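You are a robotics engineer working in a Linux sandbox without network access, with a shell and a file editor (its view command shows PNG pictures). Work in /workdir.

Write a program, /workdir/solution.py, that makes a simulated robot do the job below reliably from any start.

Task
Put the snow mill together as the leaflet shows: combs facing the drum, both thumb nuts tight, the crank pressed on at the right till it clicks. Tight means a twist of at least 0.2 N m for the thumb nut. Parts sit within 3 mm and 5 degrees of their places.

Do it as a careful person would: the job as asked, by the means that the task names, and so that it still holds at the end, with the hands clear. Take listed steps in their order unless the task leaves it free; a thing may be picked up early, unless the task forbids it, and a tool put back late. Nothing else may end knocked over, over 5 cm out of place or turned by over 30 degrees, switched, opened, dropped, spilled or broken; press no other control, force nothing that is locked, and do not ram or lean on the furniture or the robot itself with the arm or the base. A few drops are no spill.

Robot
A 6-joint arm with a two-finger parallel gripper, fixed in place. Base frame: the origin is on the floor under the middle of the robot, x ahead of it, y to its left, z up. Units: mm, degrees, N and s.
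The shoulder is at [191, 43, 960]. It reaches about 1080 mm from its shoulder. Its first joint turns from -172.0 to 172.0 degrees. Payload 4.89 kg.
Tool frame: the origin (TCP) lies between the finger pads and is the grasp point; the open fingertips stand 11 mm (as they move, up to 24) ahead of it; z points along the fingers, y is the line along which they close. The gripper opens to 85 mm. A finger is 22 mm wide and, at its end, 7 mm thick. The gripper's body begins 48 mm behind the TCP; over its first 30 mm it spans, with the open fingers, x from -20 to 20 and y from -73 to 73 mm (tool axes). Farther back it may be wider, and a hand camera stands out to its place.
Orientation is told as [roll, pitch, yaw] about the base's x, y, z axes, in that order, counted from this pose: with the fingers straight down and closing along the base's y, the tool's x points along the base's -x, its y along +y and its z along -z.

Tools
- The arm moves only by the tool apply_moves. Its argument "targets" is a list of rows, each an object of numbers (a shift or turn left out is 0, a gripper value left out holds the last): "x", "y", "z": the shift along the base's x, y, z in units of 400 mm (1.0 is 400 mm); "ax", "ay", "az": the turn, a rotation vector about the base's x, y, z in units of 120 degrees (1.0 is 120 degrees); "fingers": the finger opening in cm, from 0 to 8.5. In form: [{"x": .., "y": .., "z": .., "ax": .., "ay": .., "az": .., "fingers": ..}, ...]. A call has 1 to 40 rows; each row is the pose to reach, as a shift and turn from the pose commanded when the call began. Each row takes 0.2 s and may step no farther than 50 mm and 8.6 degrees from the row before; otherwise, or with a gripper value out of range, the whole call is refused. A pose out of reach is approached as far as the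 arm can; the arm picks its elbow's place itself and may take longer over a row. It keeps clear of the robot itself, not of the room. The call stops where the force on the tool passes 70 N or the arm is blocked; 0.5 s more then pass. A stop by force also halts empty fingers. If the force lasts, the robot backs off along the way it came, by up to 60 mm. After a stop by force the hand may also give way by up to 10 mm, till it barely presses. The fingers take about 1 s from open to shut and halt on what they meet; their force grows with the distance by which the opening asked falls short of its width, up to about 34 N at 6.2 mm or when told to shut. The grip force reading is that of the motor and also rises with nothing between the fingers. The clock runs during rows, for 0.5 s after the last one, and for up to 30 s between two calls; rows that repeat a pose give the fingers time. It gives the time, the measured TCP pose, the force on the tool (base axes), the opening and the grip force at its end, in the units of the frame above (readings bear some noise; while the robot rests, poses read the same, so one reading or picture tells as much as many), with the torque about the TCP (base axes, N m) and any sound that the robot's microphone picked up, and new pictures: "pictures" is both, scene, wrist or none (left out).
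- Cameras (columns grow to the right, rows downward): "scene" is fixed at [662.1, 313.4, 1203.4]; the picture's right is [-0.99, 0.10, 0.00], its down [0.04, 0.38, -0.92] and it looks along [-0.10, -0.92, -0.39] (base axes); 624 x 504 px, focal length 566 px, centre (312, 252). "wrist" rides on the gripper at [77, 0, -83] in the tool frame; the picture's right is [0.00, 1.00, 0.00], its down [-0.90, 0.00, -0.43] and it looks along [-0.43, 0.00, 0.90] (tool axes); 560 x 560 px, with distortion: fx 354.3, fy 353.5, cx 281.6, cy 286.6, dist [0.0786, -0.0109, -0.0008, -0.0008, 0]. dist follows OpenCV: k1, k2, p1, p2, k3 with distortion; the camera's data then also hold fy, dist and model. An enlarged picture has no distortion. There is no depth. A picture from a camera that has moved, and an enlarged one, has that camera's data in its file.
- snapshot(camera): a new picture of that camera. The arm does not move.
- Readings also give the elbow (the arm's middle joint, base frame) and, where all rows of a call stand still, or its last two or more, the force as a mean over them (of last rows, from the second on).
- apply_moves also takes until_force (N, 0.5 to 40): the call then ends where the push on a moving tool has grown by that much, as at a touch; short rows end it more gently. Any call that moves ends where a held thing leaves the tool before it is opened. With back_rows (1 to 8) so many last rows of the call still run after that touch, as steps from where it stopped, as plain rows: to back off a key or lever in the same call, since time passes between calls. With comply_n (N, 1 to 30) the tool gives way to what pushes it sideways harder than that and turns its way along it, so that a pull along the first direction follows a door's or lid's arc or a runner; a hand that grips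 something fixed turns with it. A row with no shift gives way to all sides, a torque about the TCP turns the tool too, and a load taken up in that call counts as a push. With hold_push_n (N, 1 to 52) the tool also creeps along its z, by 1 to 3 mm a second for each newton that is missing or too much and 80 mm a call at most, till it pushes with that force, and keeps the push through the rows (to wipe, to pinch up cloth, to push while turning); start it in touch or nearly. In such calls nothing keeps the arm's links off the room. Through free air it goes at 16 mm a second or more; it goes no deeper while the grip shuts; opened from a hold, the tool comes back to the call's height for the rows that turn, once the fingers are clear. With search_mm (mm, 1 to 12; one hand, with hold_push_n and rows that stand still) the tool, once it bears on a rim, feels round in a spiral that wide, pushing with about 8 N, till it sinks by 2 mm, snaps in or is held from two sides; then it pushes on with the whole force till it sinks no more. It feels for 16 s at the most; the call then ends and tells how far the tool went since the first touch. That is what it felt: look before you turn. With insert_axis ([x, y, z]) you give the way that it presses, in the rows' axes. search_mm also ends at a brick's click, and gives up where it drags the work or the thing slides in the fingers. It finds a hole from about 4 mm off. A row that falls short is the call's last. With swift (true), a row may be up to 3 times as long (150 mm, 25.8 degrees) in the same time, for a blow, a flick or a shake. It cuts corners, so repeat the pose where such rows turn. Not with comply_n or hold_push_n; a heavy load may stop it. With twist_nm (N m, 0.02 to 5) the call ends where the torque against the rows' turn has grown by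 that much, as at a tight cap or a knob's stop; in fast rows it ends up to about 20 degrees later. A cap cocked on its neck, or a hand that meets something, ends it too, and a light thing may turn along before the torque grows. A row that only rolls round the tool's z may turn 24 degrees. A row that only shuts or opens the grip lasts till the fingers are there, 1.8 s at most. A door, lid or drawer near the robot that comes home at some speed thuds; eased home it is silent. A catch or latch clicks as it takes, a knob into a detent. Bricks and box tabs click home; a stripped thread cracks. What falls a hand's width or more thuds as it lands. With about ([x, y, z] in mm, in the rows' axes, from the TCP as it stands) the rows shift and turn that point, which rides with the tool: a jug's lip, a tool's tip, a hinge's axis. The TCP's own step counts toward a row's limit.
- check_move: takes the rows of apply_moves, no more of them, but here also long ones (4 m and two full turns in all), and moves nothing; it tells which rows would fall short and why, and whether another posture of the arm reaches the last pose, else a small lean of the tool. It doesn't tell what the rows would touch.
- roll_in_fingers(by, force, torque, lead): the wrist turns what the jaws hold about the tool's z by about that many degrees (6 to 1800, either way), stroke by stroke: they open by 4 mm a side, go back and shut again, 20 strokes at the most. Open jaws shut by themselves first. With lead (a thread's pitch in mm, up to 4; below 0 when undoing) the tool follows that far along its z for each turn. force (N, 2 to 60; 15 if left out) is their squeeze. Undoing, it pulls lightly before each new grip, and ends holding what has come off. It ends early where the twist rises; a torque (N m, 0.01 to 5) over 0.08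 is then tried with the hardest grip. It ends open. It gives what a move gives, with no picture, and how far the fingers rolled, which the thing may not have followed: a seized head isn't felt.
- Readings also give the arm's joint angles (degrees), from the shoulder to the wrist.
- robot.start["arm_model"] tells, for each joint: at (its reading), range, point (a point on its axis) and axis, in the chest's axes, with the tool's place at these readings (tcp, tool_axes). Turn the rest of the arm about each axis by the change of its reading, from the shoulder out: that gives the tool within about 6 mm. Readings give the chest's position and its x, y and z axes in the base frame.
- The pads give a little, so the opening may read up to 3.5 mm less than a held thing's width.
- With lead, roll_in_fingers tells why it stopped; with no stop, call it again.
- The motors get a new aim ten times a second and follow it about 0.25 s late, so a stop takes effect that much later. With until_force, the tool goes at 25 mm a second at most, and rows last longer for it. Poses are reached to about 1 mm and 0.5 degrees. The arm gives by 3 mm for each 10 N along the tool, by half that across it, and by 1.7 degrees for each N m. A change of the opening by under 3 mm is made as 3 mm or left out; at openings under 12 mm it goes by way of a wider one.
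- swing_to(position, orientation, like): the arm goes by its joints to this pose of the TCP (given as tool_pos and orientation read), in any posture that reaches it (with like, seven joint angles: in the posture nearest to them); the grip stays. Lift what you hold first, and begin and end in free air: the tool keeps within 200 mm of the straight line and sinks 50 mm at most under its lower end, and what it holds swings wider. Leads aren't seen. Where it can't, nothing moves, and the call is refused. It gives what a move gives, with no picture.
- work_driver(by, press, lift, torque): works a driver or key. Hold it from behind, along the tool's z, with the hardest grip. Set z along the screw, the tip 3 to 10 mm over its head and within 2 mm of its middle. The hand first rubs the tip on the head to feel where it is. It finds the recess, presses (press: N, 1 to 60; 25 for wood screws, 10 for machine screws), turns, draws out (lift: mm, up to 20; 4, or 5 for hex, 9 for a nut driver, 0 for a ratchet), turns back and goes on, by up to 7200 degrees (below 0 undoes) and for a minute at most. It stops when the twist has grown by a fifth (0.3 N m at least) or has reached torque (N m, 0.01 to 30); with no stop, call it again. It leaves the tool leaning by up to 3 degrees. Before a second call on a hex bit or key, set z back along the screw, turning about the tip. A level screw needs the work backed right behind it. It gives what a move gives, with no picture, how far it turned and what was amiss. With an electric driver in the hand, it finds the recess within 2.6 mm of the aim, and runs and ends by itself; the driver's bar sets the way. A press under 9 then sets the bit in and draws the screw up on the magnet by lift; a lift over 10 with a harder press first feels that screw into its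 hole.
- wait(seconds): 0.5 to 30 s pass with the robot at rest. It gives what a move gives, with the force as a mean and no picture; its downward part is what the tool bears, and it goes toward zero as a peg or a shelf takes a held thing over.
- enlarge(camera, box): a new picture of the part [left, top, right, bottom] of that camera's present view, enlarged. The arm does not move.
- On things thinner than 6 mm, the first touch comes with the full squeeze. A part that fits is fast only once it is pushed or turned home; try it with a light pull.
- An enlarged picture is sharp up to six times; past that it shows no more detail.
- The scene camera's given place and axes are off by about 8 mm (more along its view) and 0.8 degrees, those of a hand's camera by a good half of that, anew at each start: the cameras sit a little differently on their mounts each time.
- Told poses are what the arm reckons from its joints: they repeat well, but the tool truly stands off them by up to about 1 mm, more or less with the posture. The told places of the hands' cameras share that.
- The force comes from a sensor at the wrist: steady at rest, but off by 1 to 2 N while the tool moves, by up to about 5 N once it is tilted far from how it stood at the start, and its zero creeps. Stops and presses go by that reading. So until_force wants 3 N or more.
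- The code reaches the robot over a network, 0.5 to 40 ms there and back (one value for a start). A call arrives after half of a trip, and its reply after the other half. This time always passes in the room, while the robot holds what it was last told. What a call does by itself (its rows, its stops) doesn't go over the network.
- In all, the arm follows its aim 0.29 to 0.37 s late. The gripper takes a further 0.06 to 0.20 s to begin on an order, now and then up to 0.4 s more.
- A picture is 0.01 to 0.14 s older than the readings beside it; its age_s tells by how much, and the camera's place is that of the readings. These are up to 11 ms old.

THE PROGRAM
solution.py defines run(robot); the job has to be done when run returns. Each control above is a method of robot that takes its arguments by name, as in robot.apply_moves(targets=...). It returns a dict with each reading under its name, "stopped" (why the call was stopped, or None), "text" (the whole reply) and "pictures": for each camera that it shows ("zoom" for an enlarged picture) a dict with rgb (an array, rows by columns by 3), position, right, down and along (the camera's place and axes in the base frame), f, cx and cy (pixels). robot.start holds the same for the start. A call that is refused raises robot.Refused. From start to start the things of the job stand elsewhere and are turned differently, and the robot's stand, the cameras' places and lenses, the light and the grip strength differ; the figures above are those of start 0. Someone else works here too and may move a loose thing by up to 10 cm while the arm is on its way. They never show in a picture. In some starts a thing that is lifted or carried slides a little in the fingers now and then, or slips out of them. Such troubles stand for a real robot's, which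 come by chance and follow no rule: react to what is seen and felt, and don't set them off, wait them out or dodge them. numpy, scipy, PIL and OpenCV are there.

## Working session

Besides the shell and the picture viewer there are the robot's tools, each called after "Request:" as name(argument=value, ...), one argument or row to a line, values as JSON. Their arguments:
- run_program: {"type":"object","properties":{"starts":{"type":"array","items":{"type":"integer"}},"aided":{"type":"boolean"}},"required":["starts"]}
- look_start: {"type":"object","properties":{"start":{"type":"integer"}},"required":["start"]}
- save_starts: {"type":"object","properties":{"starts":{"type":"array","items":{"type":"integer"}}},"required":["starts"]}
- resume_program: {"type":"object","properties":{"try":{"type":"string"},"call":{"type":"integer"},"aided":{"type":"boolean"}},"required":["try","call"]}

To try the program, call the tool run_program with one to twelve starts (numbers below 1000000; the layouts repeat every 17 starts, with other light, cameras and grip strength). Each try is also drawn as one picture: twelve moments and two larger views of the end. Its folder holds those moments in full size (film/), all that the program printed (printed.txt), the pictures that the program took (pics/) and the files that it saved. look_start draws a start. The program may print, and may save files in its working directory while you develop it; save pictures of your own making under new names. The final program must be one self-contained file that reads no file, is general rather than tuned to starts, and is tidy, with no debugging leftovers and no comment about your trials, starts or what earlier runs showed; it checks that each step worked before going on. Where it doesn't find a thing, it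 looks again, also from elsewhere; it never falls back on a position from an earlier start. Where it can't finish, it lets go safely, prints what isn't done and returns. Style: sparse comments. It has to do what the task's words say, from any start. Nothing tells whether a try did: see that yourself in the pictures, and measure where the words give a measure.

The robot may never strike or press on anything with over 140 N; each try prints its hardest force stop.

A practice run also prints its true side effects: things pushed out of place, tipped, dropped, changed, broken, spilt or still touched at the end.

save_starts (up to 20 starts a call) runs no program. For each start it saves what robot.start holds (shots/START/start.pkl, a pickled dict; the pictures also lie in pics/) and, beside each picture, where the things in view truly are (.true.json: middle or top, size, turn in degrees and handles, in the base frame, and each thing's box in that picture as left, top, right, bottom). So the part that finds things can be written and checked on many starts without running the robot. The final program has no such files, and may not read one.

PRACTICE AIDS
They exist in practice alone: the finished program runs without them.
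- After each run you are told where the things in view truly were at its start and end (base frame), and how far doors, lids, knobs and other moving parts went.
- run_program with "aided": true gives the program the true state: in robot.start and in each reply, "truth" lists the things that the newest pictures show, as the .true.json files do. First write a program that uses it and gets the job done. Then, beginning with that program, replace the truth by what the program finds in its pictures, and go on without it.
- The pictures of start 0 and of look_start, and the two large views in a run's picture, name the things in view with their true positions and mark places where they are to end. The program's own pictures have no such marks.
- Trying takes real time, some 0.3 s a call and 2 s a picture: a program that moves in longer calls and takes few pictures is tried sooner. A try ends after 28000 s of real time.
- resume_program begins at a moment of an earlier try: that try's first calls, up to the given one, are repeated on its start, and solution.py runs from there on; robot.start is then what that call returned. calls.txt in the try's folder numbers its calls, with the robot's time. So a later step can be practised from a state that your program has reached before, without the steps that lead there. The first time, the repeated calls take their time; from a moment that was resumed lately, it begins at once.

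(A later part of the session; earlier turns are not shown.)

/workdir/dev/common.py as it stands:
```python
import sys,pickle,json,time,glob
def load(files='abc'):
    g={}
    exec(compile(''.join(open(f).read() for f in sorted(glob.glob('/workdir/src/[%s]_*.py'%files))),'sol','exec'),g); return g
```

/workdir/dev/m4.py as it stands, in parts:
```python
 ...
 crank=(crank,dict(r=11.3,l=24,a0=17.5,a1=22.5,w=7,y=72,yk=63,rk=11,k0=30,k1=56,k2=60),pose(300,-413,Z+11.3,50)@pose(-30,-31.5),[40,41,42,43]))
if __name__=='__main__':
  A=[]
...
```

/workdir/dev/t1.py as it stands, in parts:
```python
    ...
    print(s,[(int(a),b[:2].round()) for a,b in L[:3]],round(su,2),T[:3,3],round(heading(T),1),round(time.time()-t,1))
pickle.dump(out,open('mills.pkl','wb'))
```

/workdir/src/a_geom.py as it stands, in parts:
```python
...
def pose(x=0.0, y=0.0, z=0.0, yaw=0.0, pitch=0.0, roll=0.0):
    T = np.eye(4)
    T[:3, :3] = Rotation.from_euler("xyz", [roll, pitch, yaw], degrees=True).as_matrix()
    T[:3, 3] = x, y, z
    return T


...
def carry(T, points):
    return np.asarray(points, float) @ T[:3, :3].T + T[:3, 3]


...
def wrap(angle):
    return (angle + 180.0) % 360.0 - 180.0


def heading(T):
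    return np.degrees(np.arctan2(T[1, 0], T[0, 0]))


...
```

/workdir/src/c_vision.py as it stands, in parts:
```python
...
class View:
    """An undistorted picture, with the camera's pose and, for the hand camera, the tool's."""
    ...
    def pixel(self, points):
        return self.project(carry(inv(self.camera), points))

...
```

View /workdir/start0/pics/000_scene.png

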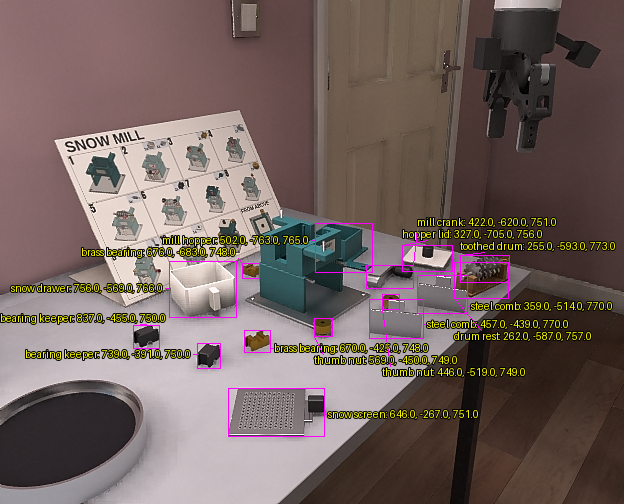

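View /workdir/start0/pics/000_wrist.png

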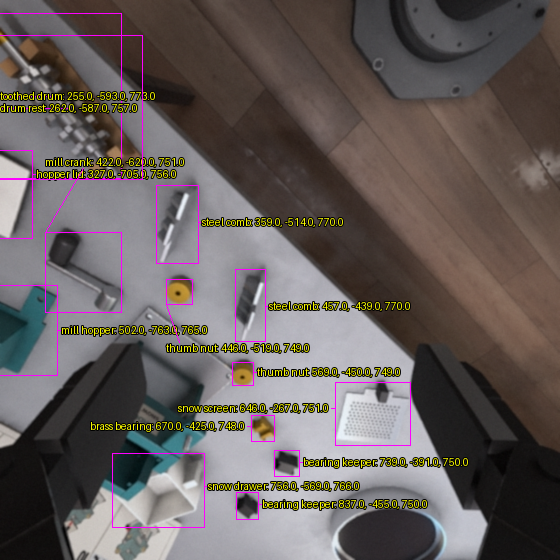

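```bash
cd /workdir; ls shots/0 shots/0/pics v; cat shots/0/pics/000_scene.true.json | head -c 5000; cat runs/007_start15/printed.txt | tail -30; ls runs/007_start15
```

```text
shots/0:
pics
start.pkl

shots/0/pics:
000_scene.json
000_scene.png
000_scene.true.json
000_wrist.json
000_wrist.png
000_wrist.true.json

v:
sheet_scene0.png
sheet_scene1.png
sheet_wrist0.png
sheet_wrist1.png
t.png
t2.png
{"time_s": 0.0, "things": [{"name": "snow screen", "centre": [646.0, -267.0, 751.0], "size": [89.0, 113.0, 22.0], "yaw": -97.0, "tilt": 0, "foot_top_z": [740.0, 762.0], "box": [228, 388, 324, 436]}, {"name": "snow drawer", "centre": [756.0, -569.0, 766.0], "size": [88.0, 108.0, 52.0], "yaw": -155.0, "tilt": 0, "foot_top_z": [740.0, 792.0], "box": [169, 261, 236, 317]}, {"name": "brass bearing", "centre": [670.0, -425.0, 748.0], "size": [19.0, 32.0, 16.0], "yaw": -57.0, "tilt": 0, "foot_top_z": [740.0, 756.0], "box": [244, 330, 270, 352]}, {"name": "bearing keeper", "centre": [739.0, -391.0, 750.0], "size": [19.0, 32.0, 19.0], "yaw": 155.0, "tilt": 0, "foot_top_z": [740.0, 759.0], "box": [197, 343, 220, 368]}, {"name": "steel comb", "centre": [457.0, -439.0, 770.0], "size": [79.0, 19.0, 60.0], "yaw": 162.0, "tilt": 0, "foot_top_z": [740.0, 800.0], "box": [369, 299, 423, 338]}, {"name": "brass bearing", "centre": [676.0, -683.0, 748.0], "size": [19.0, 32.0, 16.0], "yaw": 47.0, "tilt": 0, "foot_top_z": [740.0, 756.0], "box": [242, 263, 259, 278]}, {"name": "bearing keeper", "centre": [837.0, -455.0, 750.0], "size": [19.0, 32.0, 19.0], "yaw": 129.0, "tilt": 0, "foot_top_z": [740.0, 759.0], "box": [133, 325, 159, 348]}, {"name": "steel comb", "centre": [359.0, -514.0, 770.0], "size": [79.0, 19.0, 60.0], "yaw": 154.0, "tilt": 0, "foot_top_z": [740.0, 800.0], "box": [417, 275, 467, 313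]}, {"name": "toothed drum", "centre": [255.0, -593.0, 773.0], "size": [36.0, 36.0, 138.0], "yaw": 123.0, "tilt": 90, "foot_top_z": [752.0, 794.0], "box": [460, 255, 509, 282]}, {"name": "mill hopper", "centre": [502.0, -763.0, 765.0], "size": [112.0, 182.0, 50.0], "yaw": -126.0, "tilt": 0, "foot_top_z": [740.0, 790.0], "box": [315, 223, 372, 272]}, {"name": "hopper lid", "centre": [327.0, -705.0, 756.0], "size": [82.0, 82.0, 33.0], "yaw": -121.0, "tilt": 0, "foot_top_z": [740.0, 773.0], "box": [402, 245, 452, 271]}, {"name": "thumb nut", "centre": [569.0, -450.0, 749.0], "size": [27.0, 27.0, 19.0], "yaw": -160.0, "tilt": 0, "foot_top_z": [740.0, 759.0], "box": [314, 318, 332, 336]}, {"name": "thumb nut", "centre": [446.0, -519.0, 749.0], "size": [27.0, 27.0, 19.0], "yaw": 1.0, "tilt": 0, "foot_top_z": [740.0, 759.0], "box": [382, 294, 399, 309]}, {"name": "mill crank", "centre": [422.0, -620.0, 751.0], "size": [86.0, 23.0, 60.0], "yaw": -125.0, "tilt": 88, "foot_top_z": [737.0, 765.0], "box": [366, 265, 413, 288]}, {"name": "drum rest", "centre": [262.0, -587.0, 757.0], "size": [112.0, 40.0, 35.0], "yaw": -147.0, "tilt": 0, "foot_top_z": [740.0, 775.0], "box": [454, 262, 508, 298]}]}85 85.1 0.0 (560, 560, 3) [520.3, -330.5, 1000.2]
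70 70.4 0.1 (560, 560, 3) [520.3, -330.5, 1000.3]
55 55.2 0.0 (560, 560, 3) [520.3, -330.5, 1000.2]
40 40.3 0.0 (560, 560, 3) [520.3, -330.5, 1000.3]
27 27.2 0.1 (560, 560, 3) [520.3, -330.5, 1000.3]
19 19.2 0.0 (560, 560, 3) [520.3, -330.5, 1000.2]
10 10.4 0.1 (560, 560, 3) [520.3, -330.5, 1000.3]
3 2.9 0.0 (560, 560, 3) [520.3, -330.5, 1000.3]
0 0.0 25.9 (560, 560, 3) [520.3, -330.5, 1000.3]
[0, 0, 0] [ 0.1 -0.2  0. ] [0.2, -0.1, -0.3] [ 0.1 -0.2  0. ] [0.2, -0.1, -0.3] [1.0, -0.1, 0.2] [0.41, -0.1, 0.12]
[0, 0, 0] [ 0.1 -0.2  0. ] [0.2, -0.1, -0.3] [ 0.1 -0.2  0. ] [0.2, -0.1, -0.3] [0.4, -0.2, 0.4] [0.42, -0.13, 0.14]
[0.3, 0, 0] [-0.2 -0.2  0. ] [0.2, -0.1, -0.3] [-0.2 -0.2  0. ] [0.2, -0.1, -0.3] [0.6, -0.3, 0.0] [0.45, -0.09, 0.16]
[0.3, 0, 0] [-0.5 -0.2  0. ] [0.2, -0.1, -0.3] [-0.5 -0.2  0. ] [0.2, -0.1, -0.3] [0.6, 0.0, 0.2] [0.46, -0.08, 0.18]
[0, 0.3, 0] [-0.5 -0.5  0. ] [0.2, -0.1, -0.3] [-0.5 -0.5  0. ] [0.2, -0.1, -0.3] [0.4, 0.2, -0.1] [0.49, -0.1, 0.16]
[0, -0.3, 0] [-0.5 -0.2  0. ] [0.2, -0.1, -0.3] [-0.5 -0.2  0. ] [0.2, -0.1, -0.3] [0.5, 0.1, 0.2] [0.52, -0.11, 0.15]
[-0.6, 0, 0] [ 0.1 -0.2  0. ] [0.2, -0.1, -0.3] [ 0.1 -0.2  0. ] [0.2, -0.1, -0.3] [0.6, 0.0, 0.4] [0.53, -0.11, 0.17]
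[0, 0, 1] [ 0.  -0.3  0.1] [0.2, -0.1, -0.3] [ 0.  -0.3  0. ] [0.2, -0.1, -0.3] [0.5, 0.0, 0.2] [0.45, -0.11, 0.18]
[0, 0, -1] [ 0.2 -0.4 -0.1] [0.2, -0.1, -0.3] [ 0.2 -0.4 -0.1] [0.2, -0.1, -0.3] [0.7, -0.4, 0.0] [0.34, -0.23, 0.21]
[20, 0, 0] [-0.4 -0.4 -0.1] [0.2, 0.0, -0.3] [-0.5 -0.6  0.1] [0.2, -0.1, -0.3] [0.0, -0.2, 0.0] [-0.22, -0.17, 0.09]
[0, 20, 0] [-0.1 -0.2  0.1] [0.1, -0.1, 0.0] [-0.1  0.   0.1] [0.1, -0.1, 0.2] [0.4, -0.4, 0.4] [0.28, -0.53, 0.3]
[0, 0, 20] [-0.3 -0.1 -0.4] [0.1, -0.2, 0.1] [-0.3 -0.1 -0.6] [0.1, -0.1, 0.1] [0.4, 0.0, -0.3] [0.13, -0.09, -0.17]
[0, 0, -20] [ 0.  -0.4  0.1] [0.2, -0.1, 0.1] [-0.1 -0.4  0. ] [0.1, -0.1, 0.1] [0.4, -0.4, 0.7] [0.4, -0.18, 0.72]
[0, 0, 0] [-0.1 -0.4  0. ] [0.1, -0.1, 0.1] [-0.1 -0.4  0. ] [0.1, -0.1, 0.1] [0.3, -0.1, 0.5] [0.39, -0.14, 0.73]
calls.txt
film
film.png
pics
printed.txt
shots.pkl
solution.py
```

```bash
cd /workdir/dev; cat > lay.py <<'E'
from common import *
globals().update(load())
mills=pickle.load(open('mills.pkl','rb'))
MOD={'snow screen':(SCREEN,0,(0,12)),'snow drawer':(DRAWER,0,(0,9)),'brass bearing':(BEARING,0,(0,0)),'bearing keeper':(KEEPER,0,(0,0)),'steel comb':(COMB,0,(0,-7.5)),
'toothed drum':(DRUM,90,(-9,0)),'mill hopper':(HOPPER,0,(0,0)),'hopper lid':(LID,0,(0,0)),'thumb nut':(NUT,0,(0,0)),'mill crank':(CRANK,-90,(-30,-31.5)),'drum rest':(REST,0,(0,0))}
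def tpose(t):
    m,dy,o=MOD[t['name']]; z={'toothed drum':773,'mill crank':750.6}.get(t['name'],740)
    return m,pose(*t['centre'][:2],z,t['yaw']+dy)@pose(*o)
if __name__=='__main__':
    tiles=[]
    for s in range(17):
        th={}
        for c in ('scene','wrist'):
            for t in json.load(open(f'/workdir/shots/{s}/pics/000_{c}.true.json'))['things']: th[(t['name'],tuple(t['centre']))]=t
        M=mills[s]; im=np.full((350,500,3),255,np.uint8)
        def px(p): return np.int32(np.c_[250+p[:,0]*.5,175-p[:,1]*.5])
        def draw(m,T,col):
            for so in m.solids: cv2.polylines(im,[cv2.convexHull(px(carry(inv(M)@T,so.corners)))],True,col,1)
        draw(MILL,M,(0,150,150))
        for t in th.values():
            if t['name'] not in MOD: print(s,t['name'],carry(inv(M),t['centre']).round(),t['size'],round(wrap(t['yaw']-heading(M)))); continue
            m,T=tpose(t); draw(m,T,{'brass bearing':(200,140,0),'thumb nut':(255,0,0)}.get(t['name'],(0,0,0)))
        a=np.radians(np.arange(0,360,2))
        for r in (430,900): cv2.polylines(im,[px(carry(inv(M),np.c_[60+r*np.cos(a),r*np.sin(a),a*0]))],True,(0,0,255),1)
        cv2.putText(im,f'{s} n={len(th)}',(5,15),0,.5,(255,0,255)); cv2.rectangle(im,(0,0),(499,349),(0,0,0)); tiles.append(im)
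        P=np.array([carry(inv(M),t['centre']) for t in th.values() if t['name'] in MOD]); print(s,len(P),P.min(0).round(),P.max(0).round(),'maxrad',max(np.hypot(t['centre'][0]-60,t['centre'][1]) for t in th.values() if t['name'] in MOD).round(),'minrad',min(np.hypot(t['centre'][0]-60,t['centre'][1]) for t in th.values() if t['name'] in MOD).round())
    tiles.append(tiles[0]*0)
    for k in range(2): cv2.imwrite(f'/workdir/v/lay{k}.png',np.vstack([np.hstack(tiles[9*k+3*r:9*k+3*r+3]) for r in range(3)])[...,::-1])
E
python lay.py
```

```text
0 15 [-263. -221.    4.] [276. 139.  29.] maxrad 920.0 minrad 592.0
1 15 [-268. -253.    2.] [275. 112.  27.] maxrad 873.0 minrad 520.0
2 turntable platter [-454.  -64.   13.] [180.0, 180.0, 32.0] -180
2 14 [-311. -249.    5.] [287.  73.  31.] maxrad 856.0 minrad 478.0
3 15 [-241. -231.   15.] [290. 157.  40.] maxrad 899.0 minrad 509.0
4 14 [-342. -223.   19.] [297.  75.  43.] maxrad 987.0 minrad 627.0
5 15 [-270. -240.   24.] [336.  84.  49.] maxrad 829.0 minrad 452.0
6 15 [-272. -236.   24.] [263. 149.  49.] maxrad 846.0 minrad 450.0
7 speed knob [-614. -204.    7.] [24.0, 24.0, 20.0] 180
7 14 [-275. -230.    5.] [275. 108.  31.] maxrad 938.0 minrad 581.0
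8 14 [-254. -253.    1.] [273. 134.  26.] maxrad 923.0 minrad 543.0
9 14 [-223. -215.   22.] [277. 108.  48.] maxrad 805.0 minrad 407.0
10 15 [-378. -229.   12.] [260. 109.  36.] maxrad 905.0 minrad 560.0
11 15 [-253. -234.   11.] [272. 105.  36.] maxrad 790.0 minrad 458.0
12 14 [-325. -231.   22.] [307.  89.  48.] maxrad 963.0 minrad 627.0
13 14 [-249. -229.    8.] [310.  27.  33.] maxrad 810.0 minrad 530.0
14 14 [-325. -220.   16.] [286.  80.  41.] maxrad 850.0 minrad 514.0
15 15 [-274. -225.    7.] [287. 104.  32.] maxrad 945.0 minrad 361.0
16 turntable platter [-452.  -41.   19.] [180.0, 180.0, 32.0] 180
16 14 [-283. -244.   11.] [289. 126.  36.] maxrad 847.0 minrad 482.0
```

View /workdir/v/lay0.png

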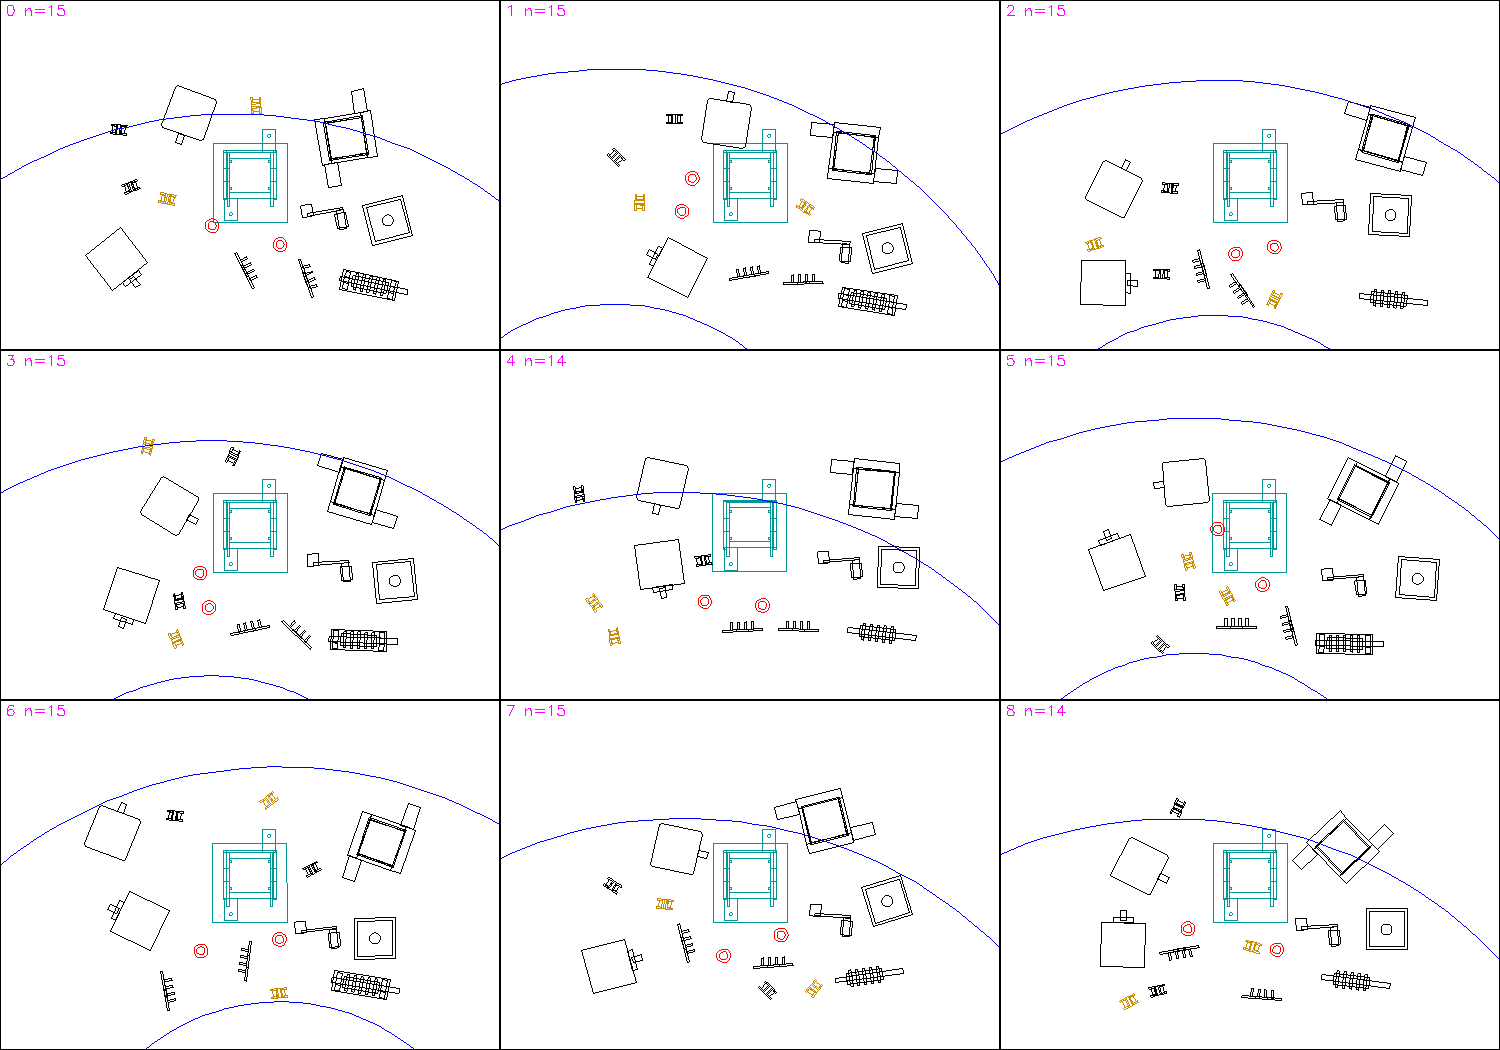

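View /workdir/v/lay1.png

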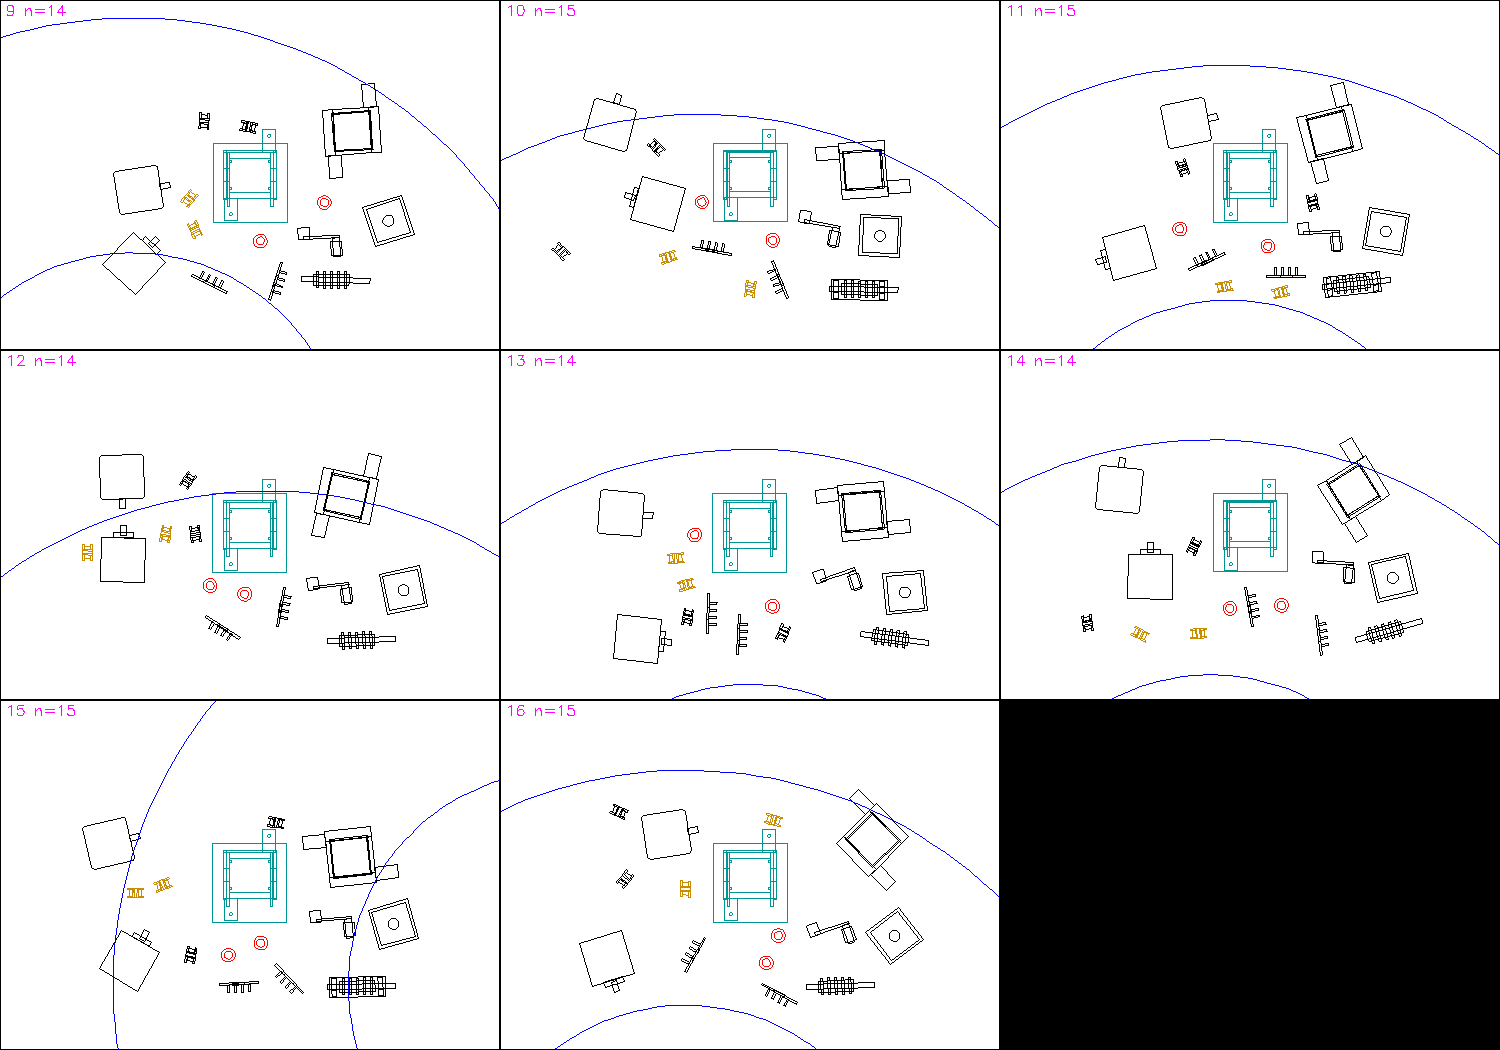

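```bash
cd /workdir/dev; python - <<'E'
from common import *
import numpy as np
for s in (0,4,15):
    d=pickle.load(open(f'/workdir/shots/{s}/start.pkl','rb'))
    print({k:v for k,v in d.items() if k not in('pictures','text')} if s==0 else (d['chest position'],d['tool_pos'],d['orientation'],d['joint angles'],d['arm_model']['joints'][0] if 'joints' in d['arm_model'] else None))
for s in range(17):
    d=pickle.load(open(f'/workdir/shots/{s}/start.pkl','rb'))
    print(s,d['chest position'],d['tool_pos'],d['orientation'],np.round(d['pictures']['scene']['position']),d['pictures']['wrist'].get('f'),d['pictures']['wrist'].get('dist'))
print({k:v for k,v in d['pictures']['wrist'].items() if k!='rgb'})
E
```

```text
{'stopped': None, 'time_s': 0.0, 'tool_pos': [331.1, -398.4, 1049.5], 'orientation': [0.1, 0.1, -0.1], 'force': [0.0, 0.0, 0.0], 'moment': [0.0, 0.0, 0.0], 'width': 85.2, 'grip_force': 0.1, 'joint angles': [-71.9, -2.4, 0.0, 106.1, 103.6, 90.0, -71.8], 'elbow': [60.9, 19.1, 1384.9], 'chest position': [-0.0, -0.1, 960.0], 'chest axes': [[1.0, 0.0, 0.0], [0.0, 1.0, 0.0], [0.0, 0.0, 1.0]], 'arm_model': {'at': [-71.89, -2.38, 0.0, 106.09, 103.6, 90.04, -71.83], 'range': [[-170.0, 170.0], [-95.0, 112.0], [0.0, 0.0], [2.0, 164.0], [-66.0, 273.0], [-170.0, 170.0], [-175.0, 175.0]], 'point': [[60.0, 0.0, 0.0], [191.2, 42.9, 0.0], [191.2, 42.9, 0.0], [61.2, 19.0, 424.6], [179.5, -343.0, 331.7], [300.2, -303.5, 331.7], [331.2, -398.4, 231.5]], 'axis': [[0.0, 0.0, 1.0], [0.9505, 0.3108, 0.0], [0.0, 0.0, 0.0], [0.9505, 0.3108, 0.0], [-0.9505, -0.3108, 0.0], [-0.3108, 0.9505, 0.002], [-0.0013, 0.0016, -1.0]], 'slides': [False, False, False, False, False, False, False], 'tcp': [331.0, -398.2, 89.5], 'tool_axes': [[-1.0, 0.0011, 0.0013], [0.0011, 1.0, 0.0016], [-0.0013, 0.0016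, -1.0]]}}
([-0.0, 0.4, 959.9], [452.6, -312.4, 1048.8], [0.1, 0.0, -0.1], [-54.0, 0.4, 0.0, 103.5, 103.8, 90.0, -54.0], None)
([-0.1, -0.0, 960.0], [475.3, -182.3, 1038.7], [0.0, 0.0, 0.0], [-40.9, -6.1, 0.0, 111.2, 105.1, 90.0, -40.9], None)
0 [-0.0, -0.1, 960.0] [331.1, -398.4, 1049.5] [0.1, 0.1, -0.1] [ 662.  313. 1203.] 354.3 [ 0.0786 -0.0109 -0.0008 -0.0008  0.    ]
1 [0.1, -0.0, 960.1] [-128.3, -765.0, 1101.3] [0.0, 0.0, 0.0] [ 464.  185. 1152.] 354.3 [ 0.0786 -0.0109 -0.0008 -0.0008  0.    ]
2 [0.2, -0.0, 959.8] [466.0, -105.7, 1061.4] [0.0, 0.1, -0.3] [-838. -420. 1353.] 354.3 [ 0.0786 -0.0109 -0.0008 -0.0008  0.    ]
3 [-0.1, 0.1, 960.1] [245.0, -465.8, 1142.6] [0.0, 0.0, 0.0] [ 849.  215. 1184.] 354.3 [ 0.0786 -0.0109 -0.0008 -0.0008  0.    ]
4 [-0.0, 0.4, 959.9] [452.6, -312.4, 1048.8] [0.1, 0.0, -0.1] [ 727.  198. 1207.] 354.3 [ 0.0786 -0.0109 -0.0008 -0.0008  0.    ]
5 [0.1, -0.1, 960.0] [14.2, -594.8, 1054.6] [0.0, 0.0, 0.0] [ 801.  228. 1272.] 354.3 [ 0.0786 -0.0109 -0.0008 -0.0008  0.    ]
6 [-0.1, 0.2, 960.0] [174.3, -586.0, 1088.0] [0.0, 0.0, 0.0] [ 601.  398. 1245.] 354.3 [ 0.0786 -0.0109 -0.0008 -0.0008  0.    ]
7 [0.1, -0.1, 960.1] [559.2, -43.2, 1104.5] [0.1, -0.1, 0.1] [-388. -713. 1259.] 354.3 [ 0.0786 -0.0109 -0.0008 -0.0008  0.    ]
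8 [0.1, 0.1, 960.0] [522.2, -208.8, 1146.1] [0.0, 0.1, 0.0] [ 938.  516. 1295.] 354.3 [ 0.0786 -0.0109 -0.0008 -0.0008  0.    ]
9 [0.1, 0.1, 960.1] [-207.0, -747.8, 1148.2] [0.0, 0.0, 0.0] [ 602.  152. 1321.] 354.3 [ 0.0786 -0.0109 -0.0008 -0.0008  0.    ]
10 [0.1, 0.0, 960.0] [135.8, -544.0, 1094.0] [0.0, 0.0, 0.0] [-355. -594. 1240.] 354.3 [ 0.0786 -0.0109 -0.0008 -0.0008  0.    ]
11 [-0.0, 0.1, 960.0] [15.8, -560.2, 1108.3] [0.0, 0.0, 0.0] [ 398.  359. 1284.] 354.3 [ 0.0786 -0.0109 -0.0008 -0.0008  0.    ]
12 [-0.0, 0.0, 959.9] [605.2, -15.7, 1051.7] [0.0, 0.0, 0.0] [ 845.  339. 1264.] 354.3 [ 0.0786 -0.0109 -0.0008 -0.0008  0.    ]
13 [-0.1, 0.0, 960.0] [551.8, -98.6, 1079.2] [0.0, 0.0, 0.0] [-649. -671. 1426.] 354.3 [ 0.0786 -0.0109 -0.0008 -0.0008  0.    ]
14 [0.0, -0.0, 960.0] [355.3, -362.7, 1096.5] [0.0, 0.0, 0.0] [ 824.  592. 1452.] 354.3 [ 0.0786 -0.0109 -0.0008 -0.0008  0.    ]
15 [-0.1, -0.0, 960.0] [475.3, -182.3, 1038.7] [0.0, 0.0, 0.0] [ 304.  286. 1206.] 354.3 [ 0.0786 -0.0109 -0.0008 -0.0008  0.    ]
16 [0.1, -0.0, 960.0] [529.1, -346.5, 1114.9] [0.0, -0.1, 0.1] [ 850.  207. 1323.] 354.3 [ 0.0786 -0.0109 -0.0008 -0.0008  0.    ]
{'position': array([ 451.3, -346.7, 1196.1]), 'right': array([-1.e-04,  1.e+00, -3.e-04]), 'down': array([9.022e-01, 2.000e-04, 4.313e-01]), 'along': array([ 4.313e-01, -2.000e-04, -9.022e-01]), 'f': 354.3, 'cx': 281.6, 'cy': 286.6, 'fy': 353.5, 'dist': array([ 0.0786, -0.0109, -0.0008, -0.0008,  0.    ]), 'model': 'radial', 'age_s': 0.024}
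```

View /workdir/v/sheet_scene0.png

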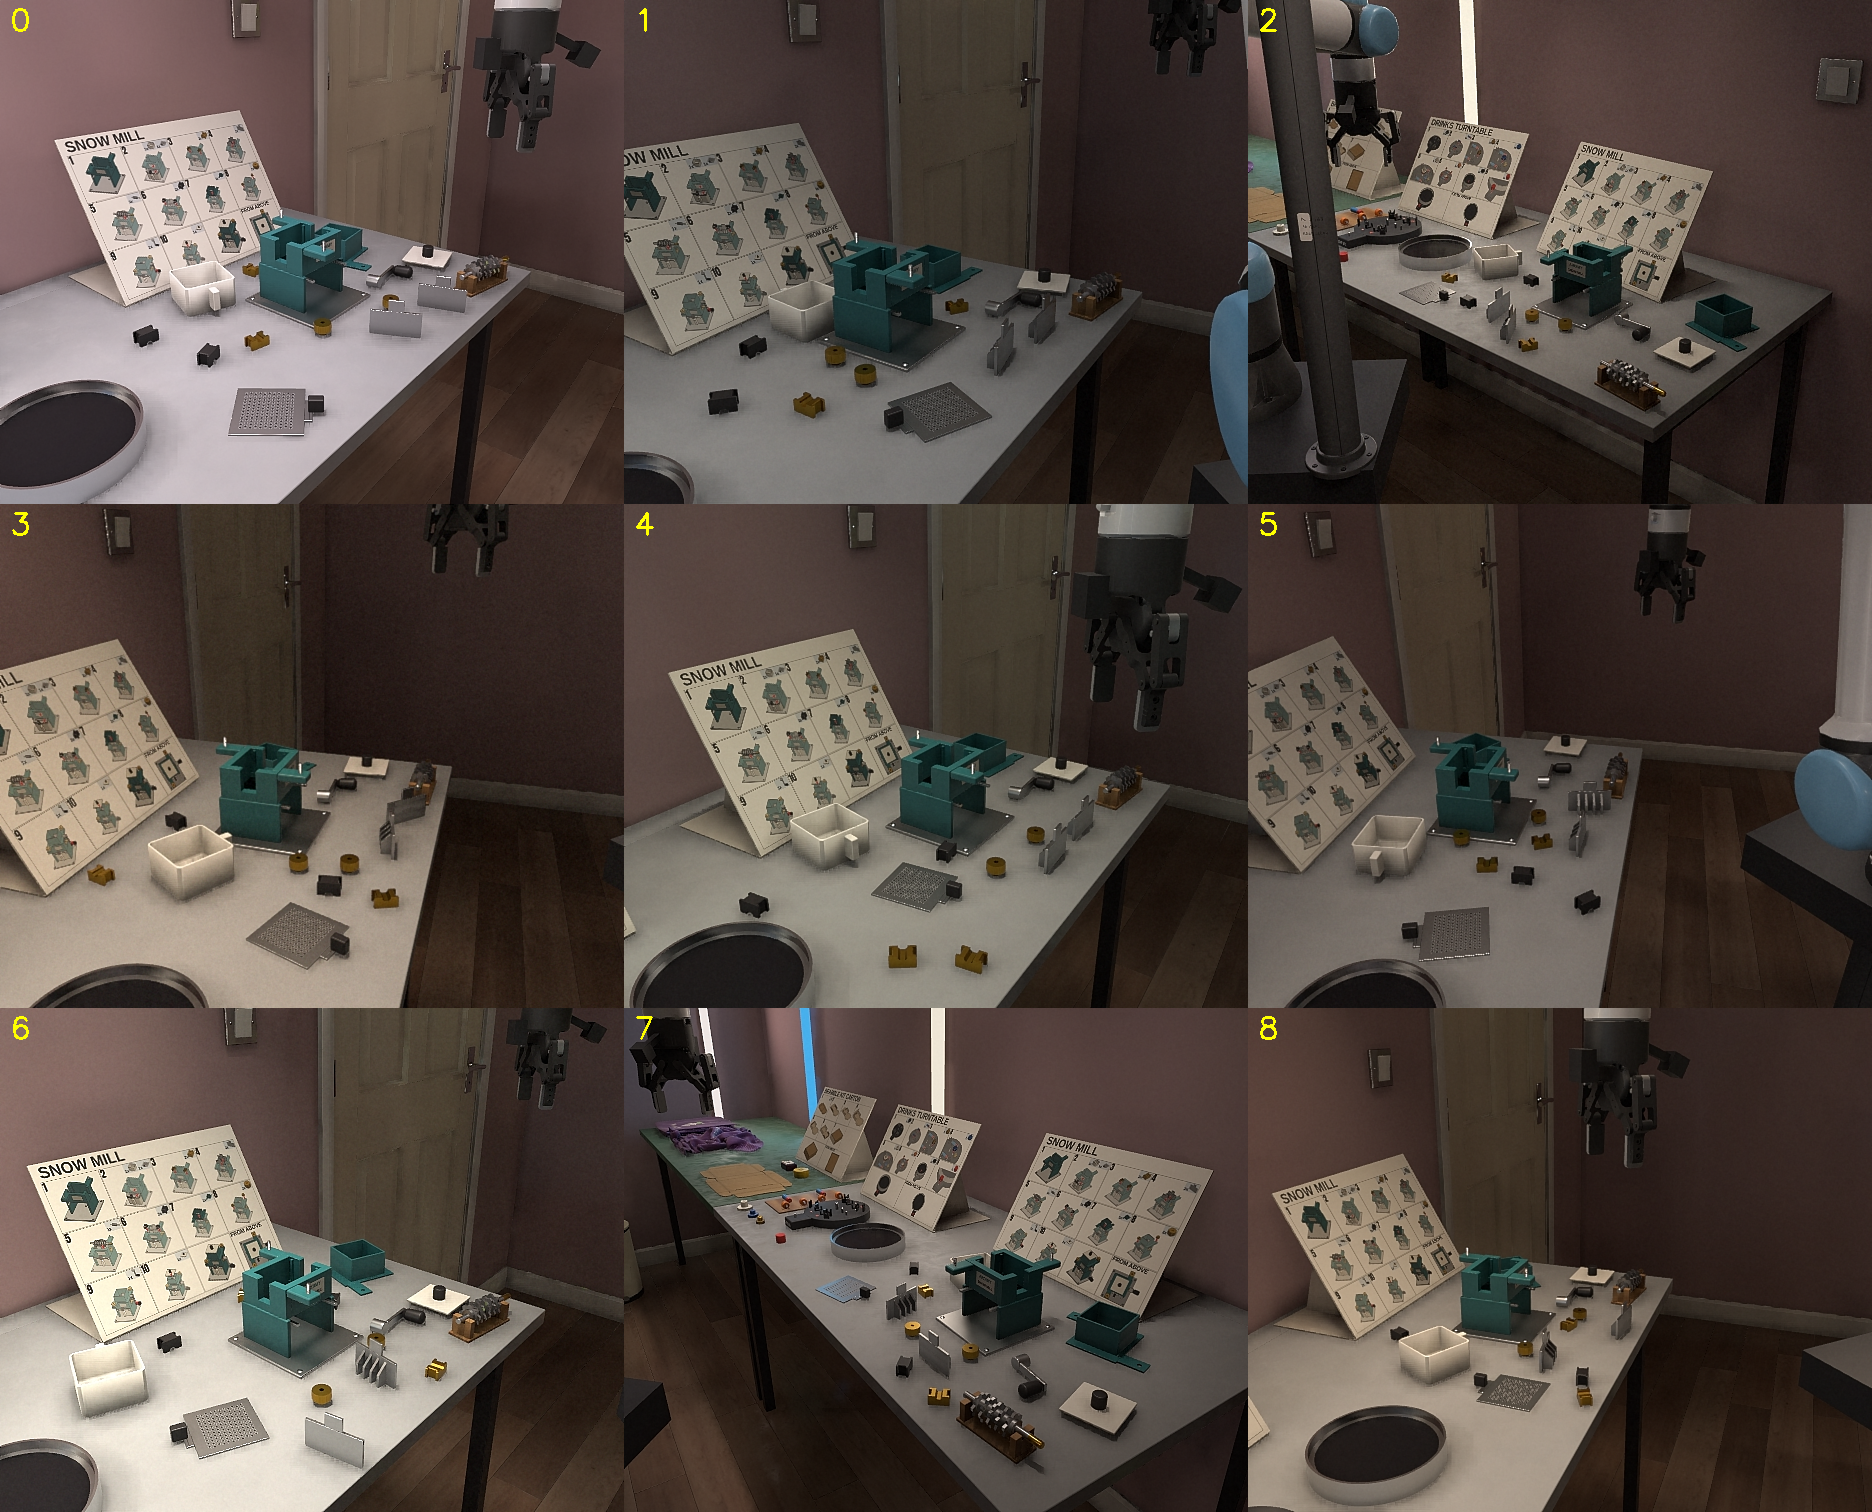

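```bash
cd /workdir/dev; grep -rn -i "leaflet" ../runs/*/printed.txt ../runs/*/calls.txt ../runs/*/pics/*.json ../pics/* 2>/dev/null | head -5 | cut -c1-600; ls ../pics ../runs/007_start15/pics | head -20; cat > t2.py <<'E'
from common import *
globals().update(load())
from scipy.optimize import least_squares
np.set_printoptions(suppress=True,linewidth=170,precision=1)
def camT(p):
    T=np.eye(4); T[:3,:3]=Rotation.from_matrix(np.c_[p['right'],p['down'],p['along']]).as_matrix(); T[:3,3]=p['position']; return T
mills=pickle.load(open('mills.pkl','rb'))
obs={0:[(54,139),(239,111),(122,307),None],4:[(668-624,672-504),(855-624,629-504),(762-624,856-504),None],6:[(27,1164-1008),(229,1125-1008),(104,1340-1008),None],2:[(1580-1248,142),(1713-1248,170),None,(1658-1248,303)],7:[(1046-624,1133-1008),(1213-624,1169-1008),(984-624,1250-1008),(1143-624,1321-1008)],8:[(1271-1248,1190-1008),(1404-1248,1154-1008),(1355-1248,1339-1008),None]}
V={}
for s in obs:
    p=pickle.load(open(f'/workdir/shots/{s}/start.pkl','rb'))['pictures']['scene']; V[s]=View(p,camT(p))
def res(x):
    W,H,a=x[:3]; r=[]
    for k,(s,o) in enumerate(obs.items()):
        T=mills[s]@pose(x[3+3*k],x[4+3*k],0,x[5+3*k])@pose(roll=-a)
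        c=V[s].pixel(carry(T,[[-W/2,0,H],[W/2,0,H],[-W/2,0,0],[W/2,0,0]]))
        for u,v in zip(c,o):
            if v: r+=list(u-v)
    return r
f=least_squares(res,[340,300,25]+[0,200,0]*len(obs)); print(f.x[:3],f.x[3:].reshape(-1,3),np.std(f.fun))
E
python t2.py
```

```text
../pics:

../runs/007_start15/pics:
000_scene.json
000_scene.png
000_wrist.json
000_wrist.png
003_zoom.json
003_zoom.png
007_zoom.json
007_zoom.png
010_zoom.json
010_zoom.png
014_zoom.json
014_zoom.png
017_zoom.json
017_zoom.png
021_zoom.json
021_zoom.png
025_zoom.json
[418.5 309.7  32.1] [[ -11.5  199.5   -3.6]
 [ -38.6  162.     0.4]
 [   3.9  205.7   -1.5]
 [-102.1  134.4   -5.9]
 [ -69.1  208.8    4.3]
 [  61.6  208.7   -4. ]] 1.3785024254934521
```

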